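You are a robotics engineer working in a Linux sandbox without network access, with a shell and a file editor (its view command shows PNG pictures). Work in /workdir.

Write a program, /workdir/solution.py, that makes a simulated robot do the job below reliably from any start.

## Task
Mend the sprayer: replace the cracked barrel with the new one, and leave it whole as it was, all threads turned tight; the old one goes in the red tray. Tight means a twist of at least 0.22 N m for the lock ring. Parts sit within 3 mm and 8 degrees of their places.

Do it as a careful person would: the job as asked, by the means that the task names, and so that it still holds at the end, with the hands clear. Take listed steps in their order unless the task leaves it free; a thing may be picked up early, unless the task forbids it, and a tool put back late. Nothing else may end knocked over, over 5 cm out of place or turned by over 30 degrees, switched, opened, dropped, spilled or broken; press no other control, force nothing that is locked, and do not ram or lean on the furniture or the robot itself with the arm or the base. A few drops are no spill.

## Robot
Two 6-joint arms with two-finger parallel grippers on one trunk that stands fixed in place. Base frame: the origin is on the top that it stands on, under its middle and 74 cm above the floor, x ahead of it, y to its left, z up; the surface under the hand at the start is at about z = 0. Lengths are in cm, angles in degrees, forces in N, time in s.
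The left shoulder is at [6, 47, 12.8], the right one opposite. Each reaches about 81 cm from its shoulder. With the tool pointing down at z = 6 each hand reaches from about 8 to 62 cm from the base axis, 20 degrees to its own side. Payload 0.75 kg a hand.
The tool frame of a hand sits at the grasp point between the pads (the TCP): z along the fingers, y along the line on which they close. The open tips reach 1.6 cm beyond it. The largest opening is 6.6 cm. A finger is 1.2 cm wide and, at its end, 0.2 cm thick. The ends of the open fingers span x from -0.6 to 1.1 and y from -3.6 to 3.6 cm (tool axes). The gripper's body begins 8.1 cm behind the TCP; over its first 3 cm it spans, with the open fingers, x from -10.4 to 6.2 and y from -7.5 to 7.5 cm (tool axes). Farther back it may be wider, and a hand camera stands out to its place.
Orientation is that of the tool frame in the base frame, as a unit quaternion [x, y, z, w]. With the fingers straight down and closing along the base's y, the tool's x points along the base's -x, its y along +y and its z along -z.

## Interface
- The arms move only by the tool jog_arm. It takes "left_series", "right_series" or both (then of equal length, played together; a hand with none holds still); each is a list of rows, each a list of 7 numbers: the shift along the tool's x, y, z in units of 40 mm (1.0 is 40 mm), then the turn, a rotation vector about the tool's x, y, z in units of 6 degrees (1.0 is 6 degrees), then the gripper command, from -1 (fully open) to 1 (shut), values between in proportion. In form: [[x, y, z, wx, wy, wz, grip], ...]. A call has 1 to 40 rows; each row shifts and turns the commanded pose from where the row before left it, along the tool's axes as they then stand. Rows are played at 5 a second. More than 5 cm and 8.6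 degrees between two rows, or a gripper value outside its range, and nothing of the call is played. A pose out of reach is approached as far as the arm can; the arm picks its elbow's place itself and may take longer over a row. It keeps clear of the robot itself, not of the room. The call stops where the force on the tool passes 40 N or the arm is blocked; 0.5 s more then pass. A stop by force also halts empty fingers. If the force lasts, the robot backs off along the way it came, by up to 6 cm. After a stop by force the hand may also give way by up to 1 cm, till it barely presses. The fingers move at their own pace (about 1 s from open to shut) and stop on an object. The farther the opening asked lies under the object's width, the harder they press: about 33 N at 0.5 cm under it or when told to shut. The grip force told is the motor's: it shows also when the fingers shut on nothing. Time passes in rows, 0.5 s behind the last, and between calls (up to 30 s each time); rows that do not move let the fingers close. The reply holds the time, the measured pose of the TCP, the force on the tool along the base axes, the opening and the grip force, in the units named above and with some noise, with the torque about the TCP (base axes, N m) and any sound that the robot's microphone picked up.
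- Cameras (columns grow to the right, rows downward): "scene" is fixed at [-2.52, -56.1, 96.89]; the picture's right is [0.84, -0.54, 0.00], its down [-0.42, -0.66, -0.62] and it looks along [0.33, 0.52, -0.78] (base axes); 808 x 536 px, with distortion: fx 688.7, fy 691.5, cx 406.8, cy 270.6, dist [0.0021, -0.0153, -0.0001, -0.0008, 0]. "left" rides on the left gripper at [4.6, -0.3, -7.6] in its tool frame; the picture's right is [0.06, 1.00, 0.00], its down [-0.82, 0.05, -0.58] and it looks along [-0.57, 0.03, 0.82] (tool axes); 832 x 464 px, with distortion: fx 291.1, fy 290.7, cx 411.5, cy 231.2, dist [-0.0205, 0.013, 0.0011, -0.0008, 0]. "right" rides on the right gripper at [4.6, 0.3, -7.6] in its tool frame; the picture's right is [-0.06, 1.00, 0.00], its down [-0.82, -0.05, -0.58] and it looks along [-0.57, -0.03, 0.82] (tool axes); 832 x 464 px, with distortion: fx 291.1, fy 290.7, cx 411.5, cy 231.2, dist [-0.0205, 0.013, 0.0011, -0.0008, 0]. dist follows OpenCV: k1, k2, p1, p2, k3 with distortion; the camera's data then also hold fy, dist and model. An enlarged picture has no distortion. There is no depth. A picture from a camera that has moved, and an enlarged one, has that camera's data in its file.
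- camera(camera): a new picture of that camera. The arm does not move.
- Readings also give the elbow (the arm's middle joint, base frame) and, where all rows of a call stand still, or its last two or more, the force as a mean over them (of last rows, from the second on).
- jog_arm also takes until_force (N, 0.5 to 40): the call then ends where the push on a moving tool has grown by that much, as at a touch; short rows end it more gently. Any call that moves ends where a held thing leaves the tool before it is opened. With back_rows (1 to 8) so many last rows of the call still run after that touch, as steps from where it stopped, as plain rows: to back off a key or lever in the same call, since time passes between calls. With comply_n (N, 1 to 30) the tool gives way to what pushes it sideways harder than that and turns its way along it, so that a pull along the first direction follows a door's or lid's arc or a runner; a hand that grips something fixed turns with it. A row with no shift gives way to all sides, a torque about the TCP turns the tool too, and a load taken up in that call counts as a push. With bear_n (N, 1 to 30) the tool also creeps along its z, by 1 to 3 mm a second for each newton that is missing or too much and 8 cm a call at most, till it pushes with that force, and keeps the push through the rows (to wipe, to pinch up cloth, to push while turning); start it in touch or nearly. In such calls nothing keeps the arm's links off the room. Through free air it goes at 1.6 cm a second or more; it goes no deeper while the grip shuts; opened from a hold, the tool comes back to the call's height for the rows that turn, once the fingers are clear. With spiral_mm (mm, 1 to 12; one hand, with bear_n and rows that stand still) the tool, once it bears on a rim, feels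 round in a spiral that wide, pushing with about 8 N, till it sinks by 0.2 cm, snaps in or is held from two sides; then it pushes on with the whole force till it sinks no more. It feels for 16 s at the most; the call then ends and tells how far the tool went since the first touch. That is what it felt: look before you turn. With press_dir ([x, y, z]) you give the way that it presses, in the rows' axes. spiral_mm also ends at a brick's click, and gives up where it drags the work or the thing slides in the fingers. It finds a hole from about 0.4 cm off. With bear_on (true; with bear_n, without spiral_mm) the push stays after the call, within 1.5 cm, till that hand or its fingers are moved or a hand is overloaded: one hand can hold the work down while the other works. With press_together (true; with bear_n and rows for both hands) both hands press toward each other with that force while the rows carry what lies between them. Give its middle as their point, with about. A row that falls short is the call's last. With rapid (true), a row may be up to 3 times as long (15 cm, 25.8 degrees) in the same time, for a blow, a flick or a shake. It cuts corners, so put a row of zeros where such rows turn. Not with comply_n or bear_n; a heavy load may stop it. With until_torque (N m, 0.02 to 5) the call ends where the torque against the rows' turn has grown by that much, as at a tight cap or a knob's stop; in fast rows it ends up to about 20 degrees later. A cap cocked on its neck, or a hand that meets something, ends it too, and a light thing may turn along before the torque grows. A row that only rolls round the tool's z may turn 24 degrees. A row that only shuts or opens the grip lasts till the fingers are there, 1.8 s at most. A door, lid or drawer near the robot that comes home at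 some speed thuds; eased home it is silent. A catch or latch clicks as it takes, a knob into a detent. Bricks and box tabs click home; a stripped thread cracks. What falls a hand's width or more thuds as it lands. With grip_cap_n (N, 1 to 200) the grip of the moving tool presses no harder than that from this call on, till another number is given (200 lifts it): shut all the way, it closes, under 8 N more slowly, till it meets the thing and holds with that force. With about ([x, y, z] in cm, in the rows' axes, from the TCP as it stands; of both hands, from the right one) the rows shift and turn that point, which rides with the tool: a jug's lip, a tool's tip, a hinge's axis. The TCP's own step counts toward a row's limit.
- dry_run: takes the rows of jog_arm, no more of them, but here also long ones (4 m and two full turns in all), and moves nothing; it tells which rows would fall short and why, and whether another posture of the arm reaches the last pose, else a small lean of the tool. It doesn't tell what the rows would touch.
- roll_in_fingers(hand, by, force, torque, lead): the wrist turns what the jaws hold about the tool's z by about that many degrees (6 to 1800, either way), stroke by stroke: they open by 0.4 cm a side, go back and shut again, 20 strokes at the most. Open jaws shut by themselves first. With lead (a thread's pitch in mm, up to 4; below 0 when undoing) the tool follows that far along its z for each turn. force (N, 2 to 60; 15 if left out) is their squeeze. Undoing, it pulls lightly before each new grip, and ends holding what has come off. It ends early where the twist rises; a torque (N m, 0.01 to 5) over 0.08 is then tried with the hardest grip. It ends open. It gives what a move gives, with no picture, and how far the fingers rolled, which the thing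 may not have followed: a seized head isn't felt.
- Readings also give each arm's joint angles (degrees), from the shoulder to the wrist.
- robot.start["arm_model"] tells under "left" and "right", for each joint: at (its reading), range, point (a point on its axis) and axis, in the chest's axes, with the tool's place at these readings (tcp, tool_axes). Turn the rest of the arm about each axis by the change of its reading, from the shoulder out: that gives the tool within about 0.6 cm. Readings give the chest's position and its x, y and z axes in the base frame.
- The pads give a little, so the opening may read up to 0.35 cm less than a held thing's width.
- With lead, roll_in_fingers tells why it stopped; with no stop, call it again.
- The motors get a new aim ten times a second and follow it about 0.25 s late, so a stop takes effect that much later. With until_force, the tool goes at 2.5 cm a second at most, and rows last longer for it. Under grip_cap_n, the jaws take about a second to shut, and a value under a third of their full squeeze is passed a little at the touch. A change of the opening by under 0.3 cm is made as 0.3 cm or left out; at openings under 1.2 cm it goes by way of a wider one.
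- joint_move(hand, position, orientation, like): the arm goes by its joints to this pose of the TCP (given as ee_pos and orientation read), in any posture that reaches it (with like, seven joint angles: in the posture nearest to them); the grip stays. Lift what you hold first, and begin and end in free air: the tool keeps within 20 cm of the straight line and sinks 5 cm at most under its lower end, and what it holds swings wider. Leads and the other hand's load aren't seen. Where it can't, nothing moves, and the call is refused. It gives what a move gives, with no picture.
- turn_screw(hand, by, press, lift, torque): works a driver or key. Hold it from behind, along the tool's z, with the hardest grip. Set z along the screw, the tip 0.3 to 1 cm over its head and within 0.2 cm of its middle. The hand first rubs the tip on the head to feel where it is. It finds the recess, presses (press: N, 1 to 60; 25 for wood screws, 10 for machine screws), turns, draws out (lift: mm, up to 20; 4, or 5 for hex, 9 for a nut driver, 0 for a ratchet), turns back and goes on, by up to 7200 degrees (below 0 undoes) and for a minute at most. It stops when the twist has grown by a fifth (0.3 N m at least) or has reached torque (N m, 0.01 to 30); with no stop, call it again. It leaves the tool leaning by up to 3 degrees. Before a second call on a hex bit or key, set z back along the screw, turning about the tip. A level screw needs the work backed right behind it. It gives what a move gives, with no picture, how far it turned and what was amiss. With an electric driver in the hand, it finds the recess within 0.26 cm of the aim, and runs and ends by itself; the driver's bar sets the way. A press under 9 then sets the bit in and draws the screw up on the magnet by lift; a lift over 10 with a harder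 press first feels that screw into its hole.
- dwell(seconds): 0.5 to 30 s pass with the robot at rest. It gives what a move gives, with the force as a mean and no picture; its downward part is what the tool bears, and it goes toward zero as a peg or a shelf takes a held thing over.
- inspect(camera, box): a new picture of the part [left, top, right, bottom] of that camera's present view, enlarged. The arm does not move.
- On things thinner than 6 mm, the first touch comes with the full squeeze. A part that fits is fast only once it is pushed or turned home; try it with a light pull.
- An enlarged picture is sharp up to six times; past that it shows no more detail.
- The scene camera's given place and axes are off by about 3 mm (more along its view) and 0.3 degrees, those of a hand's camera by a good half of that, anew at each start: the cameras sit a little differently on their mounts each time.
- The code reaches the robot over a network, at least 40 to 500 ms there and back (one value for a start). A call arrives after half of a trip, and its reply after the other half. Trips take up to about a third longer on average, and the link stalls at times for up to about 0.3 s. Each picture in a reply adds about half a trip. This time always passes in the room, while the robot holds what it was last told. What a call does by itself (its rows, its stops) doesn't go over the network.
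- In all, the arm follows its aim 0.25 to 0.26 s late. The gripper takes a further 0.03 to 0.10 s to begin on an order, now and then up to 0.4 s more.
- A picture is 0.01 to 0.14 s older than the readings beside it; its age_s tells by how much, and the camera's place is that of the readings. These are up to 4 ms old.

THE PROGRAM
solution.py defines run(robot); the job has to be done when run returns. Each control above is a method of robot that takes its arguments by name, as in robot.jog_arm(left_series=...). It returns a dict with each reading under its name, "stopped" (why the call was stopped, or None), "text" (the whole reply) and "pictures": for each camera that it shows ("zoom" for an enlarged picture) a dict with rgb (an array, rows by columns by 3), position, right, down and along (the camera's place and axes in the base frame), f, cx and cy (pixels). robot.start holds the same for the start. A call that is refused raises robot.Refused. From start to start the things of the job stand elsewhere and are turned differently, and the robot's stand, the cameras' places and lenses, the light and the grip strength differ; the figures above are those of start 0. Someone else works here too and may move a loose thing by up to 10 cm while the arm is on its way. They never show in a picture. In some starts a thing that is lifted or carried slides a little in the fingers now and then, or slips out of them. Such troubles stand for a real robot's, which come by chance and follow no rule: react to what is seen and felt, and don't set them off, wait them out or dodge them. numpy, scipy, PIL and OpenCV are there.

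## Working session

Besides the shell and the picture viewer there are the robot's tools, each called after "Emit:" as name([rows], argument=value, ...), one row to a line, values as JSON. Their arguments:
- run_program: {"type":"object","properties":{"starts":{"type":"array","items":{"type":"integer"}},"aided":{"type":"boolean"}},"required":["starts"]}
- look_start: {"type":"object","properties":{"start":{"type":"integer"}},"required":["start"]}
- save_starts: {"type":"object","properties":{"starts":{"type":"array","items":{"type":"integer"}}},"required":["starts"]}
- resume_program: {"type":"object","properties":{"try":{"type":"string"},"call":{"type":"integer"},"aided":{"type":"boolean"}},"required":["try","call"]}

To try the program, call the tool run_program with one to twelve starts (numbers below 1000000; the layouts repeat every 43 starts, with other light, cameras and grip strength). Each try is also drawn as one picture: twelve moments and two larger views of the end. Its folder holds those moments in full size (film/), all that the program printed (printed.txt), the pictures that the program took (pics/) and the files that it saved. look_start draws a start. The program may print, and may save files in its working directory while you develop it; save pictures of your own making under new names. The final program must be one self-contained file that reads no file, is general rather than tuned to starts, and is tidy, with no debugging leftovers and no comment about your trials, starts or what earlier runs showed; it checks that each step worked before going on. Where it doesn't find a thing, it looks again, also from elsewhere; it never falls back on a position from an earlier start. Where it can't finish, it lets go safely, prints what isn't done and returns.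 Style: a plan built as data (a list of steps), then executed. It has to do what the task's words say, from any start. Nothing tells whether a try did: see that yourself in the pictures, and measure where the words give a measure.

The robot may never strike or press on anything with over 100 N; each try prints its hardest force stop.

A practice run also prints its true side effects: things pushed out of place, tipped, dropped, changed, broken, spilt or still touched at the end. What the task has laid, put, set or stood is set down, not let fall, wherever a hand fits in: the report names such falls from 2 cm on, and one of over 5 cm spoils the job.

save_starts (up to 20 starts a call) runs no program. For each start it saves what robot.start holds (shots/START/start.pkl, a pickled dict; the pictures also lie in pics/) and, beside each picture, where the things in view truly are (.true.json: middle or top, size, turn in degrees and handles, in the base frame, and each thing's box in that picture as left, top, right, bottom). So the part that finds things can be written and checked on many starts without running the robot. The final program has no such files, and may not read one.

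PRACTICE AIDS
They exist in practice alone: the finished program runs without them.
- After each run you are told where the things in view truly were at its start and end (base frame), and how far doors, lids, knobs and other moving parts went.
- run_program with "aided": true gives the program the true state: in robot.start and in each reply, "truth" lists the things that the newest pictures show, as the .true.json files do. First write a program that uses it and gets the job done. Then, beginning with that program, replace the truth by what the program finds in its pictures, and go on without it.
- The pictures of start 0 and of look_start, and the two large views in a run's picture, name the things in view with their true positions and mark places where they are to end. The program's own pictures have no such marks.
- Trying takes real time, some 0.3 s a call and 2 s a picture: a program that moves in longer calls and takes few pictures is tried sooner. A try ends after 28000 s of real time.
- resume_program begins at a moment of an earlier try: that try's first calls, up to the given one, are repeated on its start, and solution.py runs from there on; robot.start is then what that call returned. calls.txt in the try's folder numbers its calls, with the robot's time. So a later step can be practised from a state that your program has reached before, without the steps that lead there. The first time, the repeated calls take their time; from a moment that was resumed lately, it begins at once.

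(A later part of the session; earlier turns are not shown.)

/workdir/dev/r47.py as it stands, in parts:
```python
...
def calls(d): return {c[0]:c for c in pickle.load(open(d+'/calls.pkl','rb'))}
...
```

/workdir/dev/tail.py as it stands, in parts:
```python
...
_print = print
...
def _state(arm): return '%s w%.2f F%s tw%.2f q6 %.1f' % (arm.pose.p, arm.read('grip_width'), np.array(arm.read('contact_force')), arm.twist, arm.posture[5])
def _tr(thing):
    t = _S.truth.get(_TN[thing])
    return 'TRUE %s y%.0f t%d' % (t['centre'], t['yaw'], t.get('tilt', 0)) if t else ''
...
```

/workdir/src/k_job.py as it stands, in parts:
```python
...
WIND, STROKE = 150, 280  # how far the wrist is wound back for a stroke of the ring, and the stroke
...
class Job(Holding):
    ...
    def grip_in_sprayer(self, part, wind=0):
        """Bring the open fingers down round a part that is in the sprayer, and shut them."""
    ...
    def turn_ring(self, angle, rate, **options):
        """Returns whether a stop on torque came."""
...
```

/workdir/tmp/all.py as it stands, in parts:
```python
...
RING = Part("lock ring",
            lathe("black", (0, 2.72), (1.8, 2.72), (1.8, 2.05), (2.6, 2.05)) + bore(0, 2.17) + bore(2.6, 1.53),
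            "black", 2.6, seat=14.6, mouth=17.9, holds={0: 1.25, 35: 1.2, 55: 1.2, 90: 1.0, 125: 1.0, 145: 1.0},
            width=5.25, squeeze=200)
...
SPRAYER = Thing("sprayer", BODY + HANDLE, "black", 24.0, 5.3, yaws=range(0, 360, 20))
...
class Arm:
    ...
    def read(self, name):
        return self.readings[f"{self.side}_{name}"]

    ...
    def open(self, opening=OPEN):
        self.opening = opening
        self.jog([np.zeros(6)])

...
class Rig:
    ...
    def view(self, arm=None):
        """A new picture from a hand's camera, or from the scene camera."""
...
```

```bash
cd /workdir; for s in 047_start258 047_start266 047_start260; do echo "== $s"; awk '/STEP 6/{p=1} /STEP 7/{p=0} p' runs/$s/trace.txt | grep -v 'travel\|settle\|hold_sprayer\|look_for' | cut -c1-170 | head -75; done
```

```text
== 047_start258
 86  174.7  === STEP 6 unscrew the lock ring real 336 s
 86  174.7  unscrew
 86  174.7   grip_in_sprayer lock ring -150
 88  182.6    locate sprayer m0.91 q0.91 s0.89 [28.48 12.69  7.8 ] y-75.7 t0.5 TRUE [28.3, 12.7, 7.9] y-75 t0
 90  184.8    locate sprayer m0.92 q0.92 s0.87 [28.48 12.7   7.81] y-75.8 t0.4 TRUE [28.3, 12.7, 7.9] y-75 t0
 93  190.3    shut L [200] None [28.43 12.73 16.51] w5.23 F[ 3.5 -4.2  8.6] tw-0.00 q6 150.1
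 94  193.0   roll L [-30 3.00] False [28.41 12.79 16.54] w5.23 F[-2.1  4.3  2.7] tw-0.08 q6 120.5
 95  197.4   roll L [-250 14.00] False [28.21 12.6  16.72] w5.23 F[ 0.9 -1.4  9.4] tw-0.06 q6 -129.9
 96  198.8   open L [] None [28.21 12.62 16.46] w6.59 F[ 1.1 -1.7  3.9] tw0.02 q6 -130.0
 98  204.5   roll L [279.89] False [28.26 12.73 21.56] w6.59 F[ 5.5 -8.4  2.2] tw0.01 q6 149.3
 98  204.5   grip_in_sprayer lock ring -150
100  205.5    locate sprayer m0.94 q0.94 s0.87 [28.49 12.51  7.79] y-74.4 t0.6 TRUE [28.3, 12.5, 7.9] y-74 t0
102  207.7    locate sprayer m0.91 q0.91 s0.86 [28.49 12.54  7.81] y-74.4 t0.5 TRUE [28.3, 12.5, 7.9] y-74 t0
105  212.8    shut L [200] None [28.27 12.72 16.7 ] w5.30 F[ 2.9 -2.9  7.9] tw0.01 q6 149.8
106  215.6   roll L [-30 3.00] False [28.27 12.74 16.72] w5.30 F[-0.3 -1.   8.3] tw-0.10 q6 120.7
107  220.0   roll L [-250 14.00] False [28.28 12.72 16.86] w5.30 F[ 1.6 -1.7  9.4] tw-0.04 q6 -129.5
108  221.1   open L [] None [28.29 12.68 16.79] w6.59 F[1.1 0.  5.1] tw-0.03 q6 -130.1
110  226.9   roll L [279.39] False [28.21 12.76 21.54] w6.59 F[-1.5  1.5 -5.4] tw-0.01 q6 149.3
110  226.9   grip_in_sprayer lock ring -150
112  227.9    locate sprayer m0.94 q0.94 s0.87 [28.49 12.52  7.81] y-74.3 t0.6 TRUE [28.3, 12.5, 7.9] y-74 t0
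114  230.0    locate sprayer m0.95 q0.95 s0.86 [28.48 12.53  7.79] y-74.3 t0.6 TRUE [28.3, 12.5, 7.9] y-74 t0
117  235.7    shut L [200] None [28.26 12.72 16.92] w5.38 F[-0.5  1.2  4.2] tw-0.03 q6 150.3
118  238.5   roll L [-30 3.00] False [28.25 12.71 16.95] w5.38 F[-1.   3.2  3.1] tw-0.05 q6 120.5
119  242.8   roll L [-250 14.00] False [28.32 12.74 17.06] w5.38 F[ 5.8 -7.9 10.5] tw-0.07 q6 -129.2
119  242.8   ring_comes_off
121  245.4    locate sprayer m0.84 q0.93 s0.50 [28.26 12.55  7.81] y-74.3 t0.4 TRUE [28.2, 12.6, 7.9] y-74 t0
121  245.4    hold q0.95 s0.78 /1 foot [ 0.07 -0.03  1.8 ] axis [ -0.02   0.01 -57.3 ] mid [28.16 12.68 18.1 ] TRUE [28.1, 12.7, 18.0] y63 t1 h 16.89
121  245.4   lift_out lock ring
121  245.4    eases_to 18.00 0.10
123  249.4     bear L [4.00 1.75] 1.68 [28.15 12.74 20.66] w5.38 F[ 0.3 -0.4 -6.1] tw0.00 q6 -149.7
124  250.8   park L
125  252.1     open L [] None [28.07 12.76 22.31] w6.59 F[ 3.4 -4.9 -2.4] tw-0.00 q6 -150.3
128  258.1     shut L [200] None [35.33 22.17 23.76] w0.00 F[ 7.6 -6.5  2.8] tw-0.00 q6 -120.4
128  258.1     TROUBLE dropped
128  258.1  PRINT unscrew the lock ring: dropped
128  258.1  recover
129  259.8   open L [] None [35.31 22.17 23.75] w6.55 F[ 7.6 -6.9  2.4] tw-0.00 q6 -120.4
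129  259.8  === STEP 6 unscrew the lock ring real 534 s
129  259.8  unscrew
131  264.8    locate sprayer m0.74 q0.74 s0.91 [28.21 12.67  7.82] y-74.4 t0.2 TRUE [28.2, 12.6, 7.9] y-74 t0
131  264.8    spot lock ring 15.2 q0.97 h15.22 t1; q0.95 h15.27 t1; q0.94 h15.33 t1; q0.43 h17.10 t2; TRUE [28.1, 12.7, 16.5] y64 t0
131  264.8   grip_in_sprayer lock ring -150
133  271.2    locate sprayer m0.95 q0.95 s0.87 [28.34 12.55  7.82] y-74.2 t0.4 TRUE [28.2, 12.6, 7.9] y-74 t0
135  273.3    locate sprayer m0.93 q0.93 s0.88 [28.34 12.59  7.82] y-74.3 t0.5 TRUE [28.2, 12.6, 7.9] y-74 t0
138  278.9    shut L [200] None [28.22 12.74 17.2 ] w5.38 F[ 2.8 -3.5  8. ] tw0.01 q6 150.0
139  281.6   roll L [-30 3.00] False [27.17 11.93 17.21] w5.26 F[-4.9  2.1  0.5] tw-0.53 q6 123.0
140  283.7      NOTE jog_arm ['stopped in row 5 (left hand): the held thing left the tool; the commanded pose is now the measured one']
140  283.7    TROUBLE the left arm was stopped: stopped in row 5 (left hand): the held thing left the tool; the commanded pose is now the measured one
140  283.7  PRINT unscrew the lock ring: the left arm was stopped: stopped in row 5 (left hand): the held thing left the tool; the commanded pose is now the measured one
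140  283.7  recover
141  285.5   open L [] None [28.27 13.05 17.18] w6.59 F[-1.6  2.7 -2.1] tw0.02 q6 56.0
142  288.7  === STEP 6 unscrew the lock ring real 596 s
142  288.7  unscrew
142  288.7   grip_in_sprayer lock ring -150
144  292.5     hunt sprayer q0.93 s0.87 <[26.89 10.44  0.06] y-53 t1.7> 4.2s
144  292.5    locate sprayer m0.90 q0.93 s0.87 [26.98 10.11  7.96] y-53.5 t1.7 TRUE [26.8, 10.1, 8.0] y-53 t2
144  292.5    stand_afresh
145  299.2     open R [5.00] None [31.68  3.68  9.61] w5.03 F[-1.4 -1.9 -0.3] tw-0.04 q6 -130.5
146  299.2     locate sprayer m0.93 q0.94 s0.91 [26.84 10.49  7.82] y-53.2 t0.7 TRUE [26.6, 10.5, 7.9] y-53 t0
146  299.2     errors L [ 0.12 -0.19 -0.16 -0.08  0.46 -3.3 ]
147  301.6     shut R [200] None [31.74  3.69  9.67] w1.56 F[0.  0.2 1. ] tw-0.02 q6 -130.7
148  301.6    locate sprayer m0.95 q0.95 s0.89 [26.72 10.59  7.86] y-52.9 t0.5 TRUE [26.7, 10.5, 7.9] y-53 t0
150  304.0    locate sprayer m0.92 q0.92 s0.89 [26.77 10.58  7.87] y-52.9 t0.6 TRUE [26.7, 10.5, 7.9] y-53 t0
153  309.5    shut L [200] None [26.61 10.7  16.99] w5.23 F[ 1.9 -4.9  6.7] tw0.02 q6 146.3
154  312.3   roll L [-30 3.00] False [26.6  10.79 17.01] w5.23 F[ 2.8 -4.1  7.1] tw-0.09 q6 116.9
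155  316.8   roll L [-250 14.00] False [26.4  10.75 17.05] w5.23 F[-2.1  2.3  0.9] tw0.01 q6 -132.9
155  316.8   ring_comes_off
157  319.5    locate sprayer m0.89 q0.95 s0.54 [26.71 10.62  7.87] y-53.4 t0.4 TRUE [26.7, 10.5, 7.9] y-53 t0
157  319.5    hold q0.96 s0.73 /1 foot [-0.04 -0.17  1.66] axis [  0.09   0.22 -57.3 ] mid [26.87 10.7  18.54] TRUE [26.8, 10.7, 18.4] y-14 t1 h 17.27
157  319.5   lift_out lock ring
157  319.5    eases_to 18.00 0.10
159  323.2     bear L [4.00 1.52] 1.56 [26.7  10.66 20.74] w5.23 F[-0.3  0.7 -6.4] tw-0.01 q6 -153.6
160  324.6   park L
162  331.6    hold q0.86 s0.88 /1 foot [-0.1   0.01  1.69] axis [  1.53  -0.18 -57.28] mid [28.04 58.39  4.71] TRUE [28.1, 58.4, 4.5] y-77 t2 h 3.54
162  331.6    set_down L <[28. 59.  0.] y30 t0.0>
== 047_start266
 86  175.0  === STEP 6 unscrew the lock ring real 348 s
 86  175.0  unscrew
 86  175.0   grip_in_sprayer lock ring -150
 88  181.1    locate sprayer m0.91 q0.91 s0.87 [22.03  8.44  7.82] y-90.3 t0.6 TRUE [22.4, 8.7, 7.9] y-90 t0
 90  182.9    locate sprayer m0.91 q0.91 s0.86 [21.99  8.45  7.86] y-90.4 t0.5 TRUE [22.4, 8.7, 7.9] y-90 t0
 93  187.5    shut L [200] None [21.91  8.48 16.61] w5.32 F[ 2.2 -3.8  7.9] tw0.05 q6 149.4
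 94  190.1   roll L [-30 3.00] False [21.91  8.47 16.62] w5.32 F[ 1.5 -5.8  9.1] tw-0.07 q6 120.5
 95  194.3   roll L [-250 14.00] False [21.94  8.52 16.76] w5.32 F[-0.6  0.8  6.7] tw-0.03 q6 -129.6
 96  195.3   open L [] None [21.94  8.5  16.55] w6.60 F[-0.6  2.3  1.3] tw-0.05 q6 -130.4
 98  200.7   roll L [279.96] False [21.93  8.5  21.39] w6.60 F[ 1.4 -1.9 -3.3] tw-0.05 q6 149.6
 98  200.7   grip_in_sprayer lock ring -150
100  201.5    locate sprayer m0.91 q0.91 s0.86 [22.04  8.47  7.84] y-90.3 t0.7 TRUE [22.4, 8.7, 7.9] y-90 t0
102  203.1    locate sprayer m0.92 q0.92 s0.85 [22.01  8.45  7.84] y-90.4 t0.6 TRUE [22.4, 8.7, 7.9] y-90 t0
105  208.1    shut L [200] None [21.85  8.56 16.7 ] w5.24 F[ 2.8 -4.7  7.8] tw0.06 q6 149.6
106  210.7   roll L [-30 3.00] False [21.82  8.53 16.73] w5.24 F[0.2 0.3 4.6] tw-0.06 q6 120.4
107  214.9   roll L [-250 14.00] False [22.    8.59 16.87] w5.24 F[ 3.3 -3.9 11.7] tw-0.08 q6 -129.6
108  215.9   open L [] None [21.99  8.57 16.73] w6.60 F[ 1.4 -1.4  4.7] tw-0.00 q6 -130.1
110  221.3   roll L [279.86] False [21.86  8.52 21.68] w6.60 F[ 1.7 -4.  -1.5] tw-0.02 q6 149.7
110  221.3   grip_in_sprayer lock ring -150
112  222.1    locate sprayer m0.92 q0.92 s0.87 [21.98  8.49  7.84] y-90.3 t0.6 TRUE [22.4, 8.7, 7.9] y-90 t0
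114  223.8    locate sprayer m0.94 q0.94 s0.85 [21.97  8.45  7.86] y-90.3 t0.5 TRUE [22.4, 8.7, 7.9] y-90 t0
117  228.8    shut L [200] None [21.9   8.54 16.98] w5.37 F[ 1.6 -3.7  8.4] tw0.01 q6 149.3
118  231.3   roll L [-30 3.00] False [21.88  8.52 17.01] w5.37 F[ 1.7 -5.1  9.5] tw-0.03 q6 119.8
119  235.5   roll L [-250 14.00] False [21.99  8.53 17.09] w5.37 F[0.1 1.1 6.2] tw-0.06 q6 -130.1
119  235.5   ring_comes_off
121  237.9    locate sprayer m0.78 q0.88 s0.49 [22.    8.46  7.84] y-90.3 t0.5 TRUE [22.3, 8.7, 7.9] y-90 t0
121  237.9    hold q0.93 s0.77 /1 foot [0.01 0.07 1.77] axis [  0.12  -0.45 -57.3 ] mid [21.91  8.61 17.98] TRUE [22.3, 8.9, 17.8] y47 t1 h 16.75
121  237.9   lift_out lock ring
121  237.9    eases_to 18.00 0.10
123  242.1     bear L [4.00 1.85] 1.94 [21.92  8.57 20.75] w5.37 F[ 0.4 -0.9 -6.5] tw-0.05 q6 -150.4
124  243.3   park L
125  244.6     open L [] None [21.9   8.63 22.4 ] w6.56 F[ 0.6  2.9 -5.6] tw-0.06 q6 -150.4
128  250.1     shut L [200] None [30.78 16.88 24.72] w0.00 F[ 5.2 -8.   1.9] tw0.02 q6 -129.9
128  250.1     TROUBLE dropped
128  250.1  PRINT unscrew the lock ring: dropped
128  250.1  recover
129  251.7   open L [] None [30.76 16.89 24.74] w6.56 F[ 5.1 -6.3  1.6] tw0.02 q6 -129.9
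129  251.7  === STEP 6 unscrew the lock ring real 540 s
129  251.7  unscrew
131  256.9    locate sprayer m0.67 q0.67 s0.91 [21.97  8.33  7.85] y-90.2 t0.1 TRUE [22.3, 8.7, 7.9] y-90 t0
131  256.9    spot lock ring 15.2 q0.98 h15.37 t2; q0.96 h15.41 t2; q0.93 h15.47 t2; q0.43 h17.36 t2; TRUE [22.3, 8.9, 16.5] y46 t0
131  256.9   grip_in_sprayer lock ring -150
133  262.6    locate sprayer m0.94 q0.94 s0.88 [21.97  8.46  7.85] y-90.3 t0.5 TRUE [22.3, 8.7, 7.9] y-90 t0
135  264.2    locate sprayer m0.93 q0.93 s0.85 [21.93  8.46  7.87] y-90.3 t0.3 TRUE [22.3, 8.7, 7.9] y-90 t0
138  268.8    shut L [200] None [21.79  8.62 17.31] w5.32 F[-0.2 -0.5  5. ] tw-0.02 q6 149.4
139  271.4   roll L [-30 3.00] False [20.51  8.01 17.29] w5.21 F[-3.9  2.5  0.4] tw-0.90 q6 124.9
140  274.0      NOTE jog_arm ['stopped in row 8 (left hand): the held thing left the tool; the commanded pose is now the measured one']
140  274.0    TROUBLE the left arm was stopped: stopped in row 8 (left hand): the held thing left the tool; the commanded pose is now the measured one
140  274.0  PRINT unscrew the lock ring: the left arm was stopped: stopped in row 8 (left hand): the held thing left the tool; the commanded pose is now the measured one
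140  274.0  recover
142  277.2   open L [] None [21.81  9.05 17.61] w6.58 F[2.7 1.1 2.8] tw0.01 q6 13.4
143  280.2  === STEP 6 unscrew the lock ring real 607 s
143  280.2  unscrew
143  280.2   grip_in_sprayer lock ring -150
145  284.8     hunt sprayer q0.63 s0.77 <[16.47  5.96 -0.07] y-142 t0.9> 3.3s
145  284.8    locate sprayer m0.59 q0.63 s0.77 [16.26  5.92  7.83] y-141.7 t0.9 TRUE [16.8, 6.1, 7.9] y-51 t0
147  291.1    locate sprayer m0.67 q0.67 s0.89 [16.24  5.91  8.  ] y-161.7 t0.6 TRUE [16.9, 6.1, 8.0] y-51 t1
150  295.9    shut L [200] None [16.3   6.01 17.14] w5.28 F[-0.2  2.4  4. ] tw-0.02 q6 141.3
151  298.5   roll L [-30 3.00] False [16.27  5.98 17.16] w5.28 F[ 0.4 -2.   3.5] tw-0.03 q6 111.8
152  302.7   roll L [-250 14.00] False [16.32  5.99 17.2 ] w5.28 F[ 0.1 -1.5  4.6] tw-0.01 q6 -138.0
152  302.7   ring_comes_off
154  305.1     hunt sprayer q0.48 s0.84 <[16.51  5.79  0.05] y-56 t1.2> 3.2s
154  305.1    locate sprayer m0.48 q0.48 s0.84 [16.5   5.83  7.95] y-56.0 t1.2 TRUE [16.9, 6.1, 8.0] y-51 t1
154  305.1    TROUBLE the left hand's camera doesn't find the sprayer
154  305.1  PRINT unscrew the lock ring: the left hand's camera doesn't find the sprayer
154  305.1  recover
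154  305.1   lift_out lock ring
154  305.1    eases_to 18.00 0.10
156  312.1     bear L [4.00 1.79] 1.65 [16.34  6.06 21.03] w5.28 F[ 0.1  0.5 -5.8] tw-0.05 q6 -158.2
159  314.0   park L
161  322.2    hold q0.92 s0.89 /1 foot [-0.07 -0.08  1.75] axis [  1.22  -0.9  -57.28] mid [-0.11 24.56  6.24] TRUE [0.3, 24.9, 6.0] y110 t1 h 5.07
161  322.2    set_down L <[ 0. 25.  0.] y-120 t0.0>
164  328.8     bear L [3.00 3.50] 0.71 [ 0.19 24.86  2.04] w5.26 F[-0.9 -2.3  5.1] tw0.05 q6 16.2
165  329.8     open L [6.60] None [ 0.19 24.89  1.92] w6.56 F[-0.5 -1.6  4.4] tw-0.01 q6 16.2
167  332.0     locate lock ring m0.94 q0.95 s1.00 [ 0.24 24.8   1.42] y-119.9 t2.0 TRUE [0.7, 25.2, 1.3] y110 t0
== 047_start260
 90  166.6  === STEP 6 unscrew the lock ring real 365 s
 90  166.6  unscrew
 90  166.6   grip_in_sprayer lock ring -150
 92  171.1    locate sprayer m0.92 q0.92 s0.92 [38.97 20.53  7.83] y-77.6 t0.8 TRUE [38.8, 20.1, 7.9] y-77 t0
 94  172.8    locate sprayer m0.92 q0.92 s0.86 [38.95 20.56  7.86] y-77.5 t0.7 TRUE [38.8, 20.1, 7.9] y-77 t0
 97  176.9    shut L [200] None [38.83 20.59 16.48] w5.30 F[ 2.9 -1.9  7.7] tw-0.03 q6 150.1
 98  179.5   roll L [-30 3.00] False [38.02 19.61 16.44] w5.26 F[-3.1  0.4  3.9] tw-0.58 q6 123.7
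 99  181.5      NOTE jog_arm ['stopped in row 5 (left hand): the held thing left the tool; the commanded pose is now the measured one']
 99  181.5    TROUBLE the left arm was stopped: stopped in row 5 (left hand): the held thing left the tool; the commanded pose is now the measured one
 99  181.5  PRINT unscrew the lock ring: the left arm was stopped: stopped in row 5 (left hand): the held thing left the tool; the commanded pose is now the measured one
 99  181.5  recover
101  184.6   open L [] None [39.28 21.36 16.64] w6.56 F[ 4.8 -3.8  2.3] tw-0.04 q6 61.6
102  187.8  === STEP 6 unscrew the lock ring real 413 s
102  187.8  unscrew
102  187.8   grip_in_sprayer lock ring -150
104  191.1    locate sprayer m0.88 q0.91 s0.95 [36.74 18.84  7.83] y-59.7 t0.7 TRUE [36.6, 18.4, 7.9] y-60 t0
106  193.5    locate sprayer m0.89 q0.89 s0.85 [36.73 18.76  7.8 ] y-59.7 t0.8 TRUE [36.6, 18.4, 7.9] y-60 t0
109  197.8    shut L [200] None [36.48 18.85 16.79] w5.28 F[ 0.2 -1.2  5.4] tw-0.00 q6 146.5
110  200.4   roll L [-30 3.00] False [36.14 18.41 16.78] w5.26 F[ 3.4 -6.9 10. ] tw-0.05 q6 117.1
111  204.5   roll L [-250 14.00] False [36.19 18.53 16.93] w5.26 F[-6.7  3.2  1.7] tw-0.04 q6 -132.9
112  205.5   open L [] None [36.54 18.82 16.87] w6.60 F[ 0.4 -1.1  4.1] tw0.02 q6 -133.6
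114  211.0   roll L [283.48] False [36.64 18.84 22.01] w6.60 F[ 3.5 -3.2 -0.5] tw-0.02 q6 149.8
114  211.0   grip_in_sprayer lock ring -150
116  211.8    locate sprayer m0.93 q0.93 s0.92 [36.24 18.42  7.84] y-56.1 t1.0 TRUE [36.1, 18.0, 7.9] y-56 t0
118  213.5    locate sprayer m0.90 q0.90 s0.89 [36.2  18.43  7.79] y-56.1 t1.0 TRUE [36.1, 18.0, 7.9] y-56 t0
121  217.8    shut L [200] None [35.97 18.53 16.81] w5.30 F[ 4.2 -5.   8.9] tw0.01 q6 145.4
122  220.3   roll L [-30 3.00] False [35.95 18.49 16.82] w5.30 F[ 3.  -2.3  7.4] tw-0.11 q6 116.3
123  224.5   roll L [-250 14.00] False [35.98 18.54 16.92] w5.26 F[ 3.  -3.5  8.1] tw-0.12 q6 -133.6
124  225.5   open L [] None [35.89 18.6  16.69] w6.56 F[ 2.2 -2.4  4.3] tw-0.01 q6 -134.2
126  231.1   roll L [283.98] False [35.94 18.69 22.03] w6.56 F[ 3.2 -1.4 -0.9] tw-0.02 q6 149.3
126  231.1   grip_in_sprayer lock ring -150
128  232.3    locate sprayer m0.90 q0.90 s0.89 [36.14 18.47  7.85] y-56.3 t1.1 TRUE [36.0, 18.1, 7.9] y-56 t0
130  233.9    locate sprayer m0.92 q0.92 s0.88 [36.12 18.45  7.85] y-56.3 t1.1 TRUE [36.0, 18.1, 7.9] y-56 t0
134  239.3    shut L [200] None [35.98 18.67 17.02] w5.39 F[ 3.9 -3.3  8.4] tw0.01 q6 145.7
135  241.8   roll L [-30 3.00] False [35.98 18.68 17.02] w5.39 F[ 0.6 -1.5  6.6] tw-0.08 q6 116.5
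136  246.0   roll L [-250 14.00] False [35.96 18.65 17.12] w5.37 F[ 1.9 -3.   8.4] tw-0.04 q6 -133.8
136  246.0   ring_comes_off
138  248.4    locate sprayer m0.82 q0.91 s0.50 [36.09 18.48  7.9 ] y-56.8 t1.4 TRUE [35.9, 18.1, 7.9] y-57 t0
138  248.4    hold q0.98 s0.76 /1 foot [-0.15 -0.01  1.82] axis [  0.31  -0.17 -57.3 ] mid [35.98 18.83 18.08] TRUE [35.9, 18.4, 18.0] y76 t1 h 16.79
138  248.4   lift_out lock ring
138  248.4    eases_to 18.00 0.10
140  251.7     bear L [4.00 1.82] 2.02 [35.98 18.75 20.99] w5.37 F[ 1.1  0.  -6.2] tw-0.03 q6 -154.1
141  252.9   park L
143  261.4    hold q0.96 s0.89 /1 foot [-0.04 -0.11  1.79] axis [  1.17  -0.01 -57.29] mid [ 4.47 20.77  6.01] TRUE [4.5, 20.7, 6.0] y-155 t1 h 5.31
143  261.4    set_down L <[ 4. 21.  0.] y-120 t0.0>
146  267.9     bear L [3.00 3.50] 0.92 [ 4.16 20.81  1.81] w5.35 F[0.2 0.6 7.3] tw0.10 q6 24.9
147  271.0     bear L [3.00 2.73] 0.01 [ 4.16 20.81  1.8 ] w5.35 F[ 1.  -1.5  4.2] tw0.01 q6 24.9
148  272.4     open L [6.60] None [ 4.12 20.83  1.8 ] w6.60 F[-0.2  0.6 -0.3] tw-0.04 q6 25.2
150  274.6     locate lock ring m0.98 q0.98 s1.00 [ 4.09 20.87  1.24] y-120.3 t0.7 TRUE [4.2, 20.8, 1.3] y-156 t0
150  274.6  PRINT done: unscrew the lock ring
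```

```bash
cd /workdir/dev; cat build.py; cat tail.py; ls exp*
```

```text
"""build.py final | build.py [resume=RUN,STEP] [upto=N] [exp=FILE]"""
import sys,glob,pickle
src=''.join(open(f).read() for f in sorted(glob.glob('/workdir/src/*.py')))
o=dict(a.split('=') for a in sys.argv[1:] if '=' in a)
if 'final' not in sys.argv:
    res=None
    if 'resume' in o:
        r,k=o['resume'].split(','); r=r.split('.'); res=(glob.glob('/workdir/runs/%03d_start%s'%(int(r[0]),r[1] if r[1:] else '*'))[0],int(k))
    src+=f"\nRESUME={res}\nUPTO={o.get('upto')}\n"+open('/workdir/dev/tail.py').read()+(open(o['exp']).read() if 'exp' in o else '')
    if res:
        d=res[0]; print('resume',d.split('/')[-1],'call',pickle.load(open(d+'/points.pkl','rb'))[res[1]][0])
compile(src,'solution.py','exec'); open('/workdir/solution.py','w').write(src); print(src.count('\n'),'lines')


# ======================= development harness (never part of the final program) =======================
import io as _io, pickle as _pk, time as _tm, glob as _gl, traceback as _tb, sys as _sys
np.set_printoptions(precision=2, suppress=True, linewidth=200)
_G = globals()
_THINGS = {t.name: t for t in (SPRAYER, TRAY, OLD_BARREL, NEW_BARREL, RING, PLUNGER, CUP)}
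_TN = {SPRAYER: 'hand sprayer', TRAY: 'red tray', OLD_BARREL: 'cracked barrel', NEW_BARREL: 'barrel', RING: 'lock ring', PLUNGER: 'pump plunger', CUP: 'dosing cup'}
class _S: robot = None; job = None; depth = 0; fits = []; pic = -1; truth = {}; t0 = _tm.time()
class _Rec:
    def __init__(s, robot, n0=0):
        s.r = robot; s.start = robot.start; s.Refused = robot.Refused; s.n = n0; s.log = []; s.time = robot.start.get('time', 0)
    def __getattr__(s, name):
        f = getattr(s.r, name)
        def g(**kw):
            s.n += 1
            try: r = f(**kw)
            except s.Refused as e:
                s.log.append((s.n, name, kw, str(e))); _p('REFUSED', name, e); raise
            s.time = r.get('time', s.time)
            c = {k: v for k, v in r.items() if k != 'pictures'}
            c['pictures'] = {k: {**p, 'rgb': cv2.imencode('.png', np.asarray(p['rgb']), [cv2.IMWRITE_PNG_COMPRESSION, 1])[1]} for k, p in (r.get('pictures') or {}).items()}
            if c['pictures']:
                _S.pic = s.n; _S.truth = {t['name']: t for t in r.get('truth') or []}
            s.log.append((s.n, name, kw, c))
            extra = [l for l in r['text'].split('\n') if l and not l.startswith(('left_', 'right_', 'chest', 'time')) and 'joints allow' not in l and not l.startswith('stops so far')]
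            if extra and name not in ('camera', 'inspect'): _p('  NOTE', name, extra)
            return r
        return g
_TR = []
def _p(*a): _TR.append(' '.join(map(str, ('%3d %6.1f %s' % (_S.robot.n, _S.robot.time, ' ' * _S.depth), *a))))
_print = print
def _print2(*a):
    _p('PRINT', *a)
    if not str(a[0]).startswith('done'): _print(*a)
def _f(x):
    if isinstance(x, Pose): return '<%s y%.0f t%.1f>' % (x.p, x.yaw, x.tilt)
    if isinstance(x, Thing): return x.name
    if isinstance(x, Arm): return x.side[0].upper()
    if isinstance(x, Fit): return 'q%.2f s%.2f %s' % (x.quality, x.share, _f(x.pose))
    if isinstance(x, View): return 'view'
    if isinstance(x, np.ndarray) and len(x) == len(HANDLE_GRASPS): return 'aside %d pitch %d r %.1f' % (x.argmax() // 4 * 15 - 75, (15, 25, 40, 50)[x.argmax() % 4], x.max())
    if isinstance(x, float): return '%.2f' % x
    if isinstance(x, (list, tuple)): return '[' + ' '.join(map(_f, x)) + ']'
    return str(x)
def _trace(cls, name, after=None, enter=True):
    if not hasattr(cls, name): return
    f = getattr(cls, name)
    def g(self, *a, **k):
        if enter: _p(name, *map(_f, ((self,) if isinstance(self, Arm) else ()) + a))
        _S.depth += 1; n = _S.robot.n
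        try: r = f(self, *a, **k)
        except Exception as e:
            if not hasattr(e, 'told'):
                _p('TROUBLE', e); e.told = 1
                if not isinstance(e, Trouble): print('BUG', _tb.format_exc())
            raise
        finally: _S.depth -= 1
        if after: after(self, r, _S.robot.n - n, *a, **k)
        return r
    setattr(cls, name, g)
def _state(arm): return '%s w%.2f F%s tw%.2f q6 %.1f' % (arm.pose.p, arm.read('grip_width'), np.array(arm.read('contact_force')), arm.twist, arm.posture[5])
def _tr(thing):
    t = _S.truth.get(_TN[thing])
    return 'TRUE %s y%.0f t%d' % (t['centre'], t['yaw'], t.get('tilt', 0)) if t else ''
def _mid(thing, pose): return pose(vec(.12, 0, 7.9) if thing is SPRAYER else thing.middle)
_fo = fit_outline
def fit_outline(view, shape, guess, pivot, freedom, radius, others=()):
    r = _fo(view, shape, guess, pivot, freedom, radius, others)
    if not _S.__dict__.get('hunting'): _keep(view, shape, guess, r, others, (pivot, freedom, radius))
    return r
def _keep(view, shape, guess, r, others, args):
    _S.fits.append(dict(n=_S.pic, cam=view.pose, blocked=cv2.imencode('.png', view.blocked_at.clip(0, 255).astype(np.uint8))[1], shape=shape, guess=guess, fit=r, others=others, args=args))
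_hunt = Bench.hunt
def _hunt2(self, view, thing, within):
    _S.hunting = True; t = _tm.time()
    try: r = _hunt(self, view, thing, within)
    finally: _S.hunting = False
    _p('hunt', thing.name, _f(r), '%.1fs' % (_tm.time() - t)); _keep(view, self.shape(thing), r.pose, r, self.placed(thing), None); return r
Bench.hunt = _hunt2
for _n in 'survey remove discard install tighten unscrew keep_in_tray put_sprayer_back hold_sprayer take_for find pick_up set_down park bring slide grip_in_sprayer lift_out ring_comes_off eases_to take_handle insert recover look_for stand_afresh put_in_tray give_up let_go_of_sprayer shift_sprayer'.split(): _trace(Job, _n)
_trace(Job, 'cross', lambda s, r, n, arm, goal: _p('travel', _f(arm), _f(goal), 'off', arm.pose.p - goal.p, '%.1f' % arm.pose.gap(goal)[1], 'q', arm.posture.round()), False)
_trace(Job, 'locate', lambda s, r, n, view, thing, radius, **k: _p('locate', thing.name, 'm%.2f q%.2f s%.2f' % (r.merit, r.quality, r.share), _mid(thing, r.pose), 'y%.1f t%.1f' % (r.pose.yaw, r.pose.tilt), _tr(thing)), False)
def _hold(s, r, n, arm, view, **k):
    F = [f['fit'] for f in _S.fits if f['n'] == _S.pic and f['shape'] is arm.load.shape]; b = min(F, key=lambda f: length(f.pose.p - arm.load_pose.p))
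    _p('hold', 'q%.2f s%.2f /%d' % (b.quality, b.share, len(F)), 'foot', arm.hold.p, 'axis', arm.hold.axis * 57.3, 'mid', _mid(arm.load, arm.load_pose), _tr(arm.load), 'h %.2f' % (s.sprayer.inverse() @ arm.load_pose).p[2])
_trace(Job, 'check_hold', _hold, False)
_trace(Job, 'spot_in_sprayer', lambda s, r, n, view, part: _p('spot', part.name, s.bench.fitted.get(part), ' '.join('q%.2f h%.2f t%.0f;' % (f['fit'].quality, s.sprayer.inverse()(f['fit'].pose(part.middle))[2] - part.middle[2], f['fit'].pose.tilt) for f in _S.fits if f['n'] == _S.pic and f['shape'] is part.shape), _tr(part)), False)
_trace(Job, 'is_in_tray', lambda s, r, n, part: _p('in tray', r, s.bench.places[TRAY].inverse()(s.bench.places[part](part.middle))), False)
_trace(Job, 'tightening_stroke', lambda s, r, n, fr: _p('stroke', r, 'wound %.0f' % s.wound, np.array(fr)), False)
_trace(Job, 'choose_work_place', lambda s, r, n, *a, **k: _p('work place', _f(s.work_place), 'back', s.bench.back.min(), s.bench.back.max()), False)
_trace(Arm, 'learn', lambda s, r, n, *a: _p('errors', _f(s), s.errors), False)
_trace(Arm, 'settle', lambda s, r, n, goal, *a, **k: _p('settle', _f(s), n, 'calls off', s.pose.p - goal.p, '%.1f' % s.pose.gap(goal)[1]), False)
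for _n in ('shut', 'open', 'roll', 'bear'): _trace(Arm, _n, (lambda _n: lambda s, r, n, *a, **k: _p(_n, _f(s), _f([x for x in a if not isinstance(x, np.ndarray)]), _f(r), _state(s)))(_n), False)
class _P(_pk.Pickler):
    def persistent_id(s, o):
        if isinstance(o, Thing): return ('thing', o.name)
        if isinstance(o, _Rec): return ('robot', '')
        if isinstance(o, type) and _G.get(o.__name__) is o and o.__module__ == __name__: return ('class', o.__name__)
    def reducer_override(s, o):
        if type(o).__module__ == __name__ and not isinstance(o, type) and hasattr(o, '__dict__'): return (object.__new__, (type(o),), {k: v for k, v in o.__dict__.items() if k not in ('room',)})
        return NotImplemented
class _U(_pk.Unpickler):
    def persistent_load(s, i): return _THINGS[i[1]] if i[0] == 'thing' else _S.robot if i[0] == 'robot' else _G[i[1]]
def _dumps(o): b = _io.BytesIO(); _P(b).dump(o); return b.getvalue()
def _loads(b): return _U(_io.BytesIO(b)).load()
def run(robot):
    points = {}; _G['print'] = _print2
    if RESUME:
        n, blob = _pk.load(open(RESUME[0] + '/points.pkl', 'rb'))[RESUME[1]]
        _S.robot = _Rec(robot, n); job = _loads(blob); job.bench.redraw()
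    else:
        _S.robot = _Rec(robot); job = Job(_S.robot); job.left.readings.pop('pictures', 0); _p('mounts', job.left.mount_error, job.right.mount_error)
    first = RESUME[1] if RESUME else 0
    def marked(k, action):
        def g(job, *a):
            job.left.readings.pop('pictures', 0)
            if k not in points: points[k] = (_S.robot.n, _dumps(job))
            _p('=== STEP', k, PLAN[k][0], 'real %.0f s' % (_tm.time() - _S.t0))
            return getattr(job, action.__name__)(*a) if action.__name__ != 'g' else action(job, *a)
        return g
    try:
        carry_out(job, [(st[0], marked(k, st[1]), *st[2:]) for k, st in enumerate(PLAN)][first:UPTO])
        if 'experiment' in _G: experiment(job)
    except Exception: print(_tb.format_exc())
    finally:
        _p('END real %.0f s cpu %.0f s' % (_tm.time() - _S.t0, _tm.process_time()))
        open('trace.txt', 'w').write('\n'.join(_TR) + '\n'); _pk.dump(points, open('points.pkl', 'wb')); _pk.dump(_S.robot.log, open('calls.pkl', 'wb')); open('fits.pkl', 'wb').write(_dumps(_S.fits))
exp_back.py
exp_drop.py
exp_drop2.py
exp_slide.py
```

```bash
cd /workdir/dev; cat > exp_break.py <<'E'

def experiment(job):
    job.grip_in_sprayer(RING, -WIND)
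    for k in range(16):
        job.turn_ring(-6, 3.0)
        job.view(job.left)
        _print(k, _state(job.left), 'g%.1f' % job.left.read('gripper_force'), 'R', _state(job.right), _tr(RING), _tr(SPRAYER))
E
python3 build.py resume=47.260,6 upto=6 exp=exp_break.py
```

```text
resume 047_start260 call 90
2187 lines
```

Emit:
resume_program(try="047_start260", call=90, aided=true)

```text
start 260: the program ran to its end; ended at 195 s after 39 calls; force stops 0; side effects: hs ring is still touched; hs tank is still touched; picture: runs/048_start260/film.png
truly, at the start (base frame, cm): hand sprayer middle [43.6, -7.6, 7.9], turned -82.0 degrees; barrel middle [30.2, -14.0, 5.8], turned -79.0 degrees; dosing cup middle [43.5, -7.5, 18.5], turned -82.0 degrees; lock ring middle [43.5, -7.5, 15.9], turned -82.0 degrees; scrap top [23.0, 8.6, 0.4], turned 1.0 degrees; red tray middle [23.0, 8.6, 1.2], turned 1.0 degrees; trap funnel middle [27.9, -35.0, 2.2], turned -90.0 degrees; trap roof middle [43.4, -35.0, 0.9], turned -90.0 degrees; trap bucket middle [34.4, -50.0, 4.3], turned -90.0 degrees; leaflet middle [61.3, 2.0, 13.3], turned -90.0 degrees
truly, at the end (base frame, cm): hand sprayer middle [37.9, 19.3, 7.9], turned -68.0 degrees; barrel middle [11.4, 10.4, 5.3], turned 12.0 degrees; pump plunger middle [20.0, 22.9, 4.5], turned -105.0 degrees; dosing cup middle [46.0, 36.6, 2.1], turned -105.0 degrees; lock ring middle [37.9, 19.4, 16.0], turned 9.0 degrees; cracked barrel middle [37.9, 19.4, 12.6], turned -68.0 degrees; red tray middle [23.0, 8.6, 1.2], turned 1.0 degrees; leaflet middle [61.3, 2.0, 13.3], turned -90.0 degrees
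y-71 t0
3 [37.91 19.73 16.4 ] w5.24 F[-2.3 -1.4  5.1] tw-0.76 q6 131.1 g24.3 R [40.12 12.19  9.27] w1.30 F[1.7 1.3 0.3] tw0.06 q6 -110.3 TRUE [37.8, 19.4, 15.9] y-67 t0 TRUE [37.9, 19.2, 7.9] y-67 t0
4 [37.92 19.73 16.4 ] w5.24 F[-5.5 -1.2  4.3] tw-0.07 q6 121.0 g23.1 R [40.13 12.19  9.27] w1.30 F[0.4 0.6 1. ] tw0.09 q6 -110.3 TRUE [37.8, 19.4, 15.9] y-57 t0 TRUE [37.9, 19.2, 7.9] y-67 t0
5 [37.94 19.74 16.41] w5.24 F[-7.2  0.6  2.9] tw-0.01 q6 114.9 g24.0 R [40.12 12.2   9.27] w1.30 F[0.3 0.2 1.3] tw0.09 q6 -110.2 TRUE [37.8, 19.4, 15.9] y-51 t0 TRUE [37.9, 19.2, 7.9] y-67 t0
6 [37.94 19.75 16.42] w5.24 F[-3.7 -1.7  4.4] tw-0.04 q6 109.2 g23.4 R [40.12 12.2   9.28] w1.30 F[0.8 0.5 2.1] tw0.04 q6 -110.2 TRUE [37.8, 19.4, 15.9] y-45 t0 TRUE [37.9, 19.2, 7.9] y-67 t0
7 [37.95 19.75 16.43] w5.24 F[-4.6 -0.9  4.2] tw-0.07 q6 102.9 g24.1 R [40.12 12.21  9.28] w1.30 F[1.1 0.6 0.8] tw0.07 q6 -110.2 TRUE [37.8, 19.4, 15.9] y-39 t0 TRUE [37.9, 19.2, 7.9] y-67 t0
8 [37.95 19.76 16.43] w5.24 F[-4.1 -2.   5.1] tw-0.08 q6 97.0 g23.9 R [40.12 12.21  9.28] w1.30 F[1.4 1.  1. ] tw0.05 q6 -110.2 TRUE [37.8, 19.4, 15.9] y-33 t0 TRUE [37.9, 19.3, 7.9] y-67 t0
9 [37.96 19.76 16.44] w5.24 F[-6.6  0.8  1.4] tw-0.06 q6 91.1 g23.6 R [40.12 12.21  9.28] w1.30 F[0.8 1.7 1. ] tw0.06 q6 -110.2 TRUE [37.8, 19.4, 15.9] y-27 t0 TRUE [37.9, 19.3, 7.9] y-67 t0
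10 [37.96 19.77 16.45] w5.24 F[-7.4  0.8  2.1] tw-0.06 q6 85.4 g24.0 R [40.11 12.21  9.29] w1.30 F[1.1 0.8 1.2] tw0.05 q6 -110.1 TRUE [37.8, 19.4, 15.9] y-22 t0 TRUE [37.9, 19.3, 7.9] y-68 t0
11 [37.96 19.76 16.45] w5.24 F[-10.9   2.8   0.4] tw-0.05 q6 79.2 g23.9 R [40.12 12.22  9.29] w1.30 F[1.5 1.2 1. ] tw0.03 q6 -110.1 TRUE [37.9, 19.4, 15.9] y-15 t0 TRUE [37.9, 19.3, 7.9] y-68 t0
12 [37.98 19.77 16.46] w5.24 F[-4.5 -2.3  4.3] tw-0.05 q6 73.4 g24.0 R [40.12 12.22  9.29] w1.30 F[1.  0.4 0.6] tw0.06 q6 -110.0 TRUE [37.9, 19.4, 15.9] y-10 t0 TRUE [37.9, 19.3, 7.9] y-68 t0
13 [37.99 19.78 16.47] w5.24 F[-4.4 -1.4  3.4] tw-0.09 q6 67.5 g23.5 R [40.12 12.22  9.29] w1.30 F[1.7 0.3 1.2] tw0.05 q6 -110.0 TRUE [37.9, 19.4, 15.9] y-4 t0 TRUE [37.9, 19.3, 7.9] y-68 t0
14 [37.99 19.78 16.47] w5.24 F[-7.1 -0.1  3.7] tw-0.10 q6 61.3 g23.7 R [40.12 12.22  9.29] w1.30 F[1.  1.3 0.8] tw0.04 q6 -110.0 TRUE [37.9, 19.4, 15.9] y3 t0 TRUE [37.9, 19.3, 7.9] y-68 t0
15 [38.   19.78 16.48] w5.24 F[-5.2 -0.9  3.6] tw-0.05 q6 55.2 g23.6 R [40.12 12.22  9.29] w1.30 F[1.8 0.2 0.6] tw0.03 q6 -110.0 TRUE [37.9, 19.4, 16.0] y9 t0 TRUE [37.9, 19.3, 7.9] y-68 t0
```

```bash
cd /workdir; head -5 runs/048_start260/printed.txt; grep -v travel runs/048_start260/trace.txt | head -12 | cut -c1-170; grep -n 'shut R\|take_handle' runs/047_start260/trace.txt | cut -c1-170; cat > tmp/gf.py <<'E'
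import glob,pickle
for f in sorted(glob.glob('runs/04[357]_start*/calls.pkl')):
    L=pickle.load(open(f,'rb'))
    g=[c['left_gripper_force'] for n,name,kw,c in L if isinstance(c,dict) and 'left_gripper_force' in c and 5.1<c['left_grip_width']<5.5]
    print(f[5:-10], round(max(g),1) if g else None, end='; ')
E
python3 tmp/gf.py
```

```text
0 [38.71 20.64 16.42] w5.26 F[-0.8  0.2  3.8] tw-0.25 q6 146.0 g24.2 R [39.56 12.48  9.27] w1.32 F[-0.6 -0.1  0.8] tw0.01 q6 -110.2 TRUE [38.7, 20.2, 15.9] y-77 t0 TRUE [38.7, 20.1, 7.9] y-77 t0
1 [38.5  20.38 16.41] w5.24 F[-0.1 -1.1  5.4] tw-0.51 q6 142.1 g23.6 R [39.75 12.39  9.28] w1.32 F[1.2 0.2 1.6] tw0.02 q6 -110.3 TRUE [38.5, 20.0, 15.9] y-74 t0 TRUE [38.5, 19.9, 7.9] y-74 t0
2 [38.17 20.01 16.4 ] w5.24 F[-2.  -0.7  3.9] tw-0.59 q6 136.2 g24.0 R [39.96 12.3   9.28] w1.32 F[ 2.4 -0.2  0.1] tw0.02 q6 -110.3 TRUE [38.1, 19.6, 15.9] y-70 t0 TRUE [38.1, 19.5, 7.9] y-71 t0
3 [37.91 19.73 16.4 ] w5.24 F[-2.3 -1.4  5.1] tw-0.76 q6 131.1 g24.3 R [40.12 12.19  9.27] w1.30 F[1.7 1.3 0.3] tw0.06 q6 -110.3 TRUE [37.8, 19.4, 15.9] y-67 t0 TRUE [37.9, 19.2, 7.9] y-67 t0
4 [37.92 19.73 16.4 ] w5.24 F[-5.5 -1.2  4.3] tw-0.07 q6 121.0 g23.1 R [40.13 12.19  9.27] w1.30 F[0.4 0.6 1. ] tw0.09 q6 -110.3 TRUE [37.8, 19.4, 15.9] y-57 t0 TRUE [37.9, 19.2, 7.9] y-67 t0
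 90  166.6  grip_in_sprayer lock ring -150
 90  166.6   hold_sprayer
 92  171.2   locate sprayer m0.91 q0.91 s0.92 [38.95 20.53  7.83] y-77.5 t0.8 TRUE [38.8, 20.1, 7.9] y-77 t0
 94  172.9   locate sprayer m0.91 q0.91 s0.86 [38.92 20.55  7.82] y-77.5 t0.8 TRUE [38.8, 20.1, 7.9] y-77 t0
 96  175.6   settle L 1 calls off [-0.05 -0.02 -0.09] 0.5
 97  177.0   shut L [200] None [38.7  20.64 16.43] w5.35 F[-3.7  2.2  2.8] tw-0.01 q6 150.6
 98  177.9  roll L [-6 3.00] False [38.71 20.64 16.42] w5.26 F[-0.8  0.2  3.8] tw-0.25 q6 146.0
100  179.0  roll L [-6 3.00] False [38.5  20.38 16.41] w5.24 F[-0.1 -1.1  5.4] tw-0.51 q6 142.1
102  180.1  roll L [-6 3.00] False [38.17 20.01 16.4 ] w5.24 F[-2.  -0.7  3.9] tw-0.59 q6 136.2
104  181.3  roll L [-6 3.00] False [37.91 19.73 16.4 ] w5.24 F[-2.3 -1.4  5.1] tw-0.76 q6 131.1
106  182.4  roll L [-6 3.00] False [37.92 19.73 16.4 ] w5.24 F[-5.5 -1.2  4.3] tw-0.07 q6 121.0
108  183.5  roll L [-6 3.00] False [37.94 19.74 16.41] w5.24 F[-7.2  0.6  2.9] tw-0.01 q6 114.9
42: 22   43.7     shut R [200] None [ 29.19 -13.31  11.13] w2.79 F[0.4 1.7 7.6] tw-0.09 q6 68.3
56: 33   62.7   take_handle aside 0 pitch 15 r 1.8
61: 38   73.8    shut R [200] None [ 44.2  -15.89   9.34] w1.54 F[-9.  -2.6  1.7] tw-0.01 q6 -131.9
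68: 48   89.8    shut R [200] None [39.42 12.44  9.27] w1.32 F[-4.7 -5.2  2.4] tw-0.06 q6 -110.2
288:221  389.4     shut R [200] None [39.4  12.28  9.7 ] w1.19 F[-3.6 -4.6  0. ] tw0.04 q6 -110.4
399:318  542.6    take_handle aside -30 pitch 50 r 2.5
406:324  550.8     shut R [200] None [39.23 11.45  9.64] w1.63 F[ -7.4 -11.8   1.2] tw-0.03 q6 -45.6
043_start215 33.5; 043_start216 33.5; 043_start217 28.3; 043_start218 24.4; 043_start219 25.7; 043_start220 27.6; 043_start221 23.5; 043_start222 33.8; 043_start223 33.4; 043_start224 33.5; 043_start225 28.6; 043_start226 33.5; 045_start227 33.5; 045_start228 28.7; 045_start229 27.9; 045_start230 27.7; 045_start231 33.8; 045_start232 30.5; 045_start233 33.8; 045_start234 29.5; 045_start235 28.5; 045_start236 26.3; 045_start242 33.7; 045_start245 33.5; 047_start258 33.4; 047_start259 33.4; 047_start260 27.6; 047_start261 25.4; 047_start262 33.5; 047_start263 33.8; 047_start264 28.5; 047_start265 33.6; 047_start266 28.4; 047_start267 28.6; 047_start268 31.6; 047_start269 28.6; 
```

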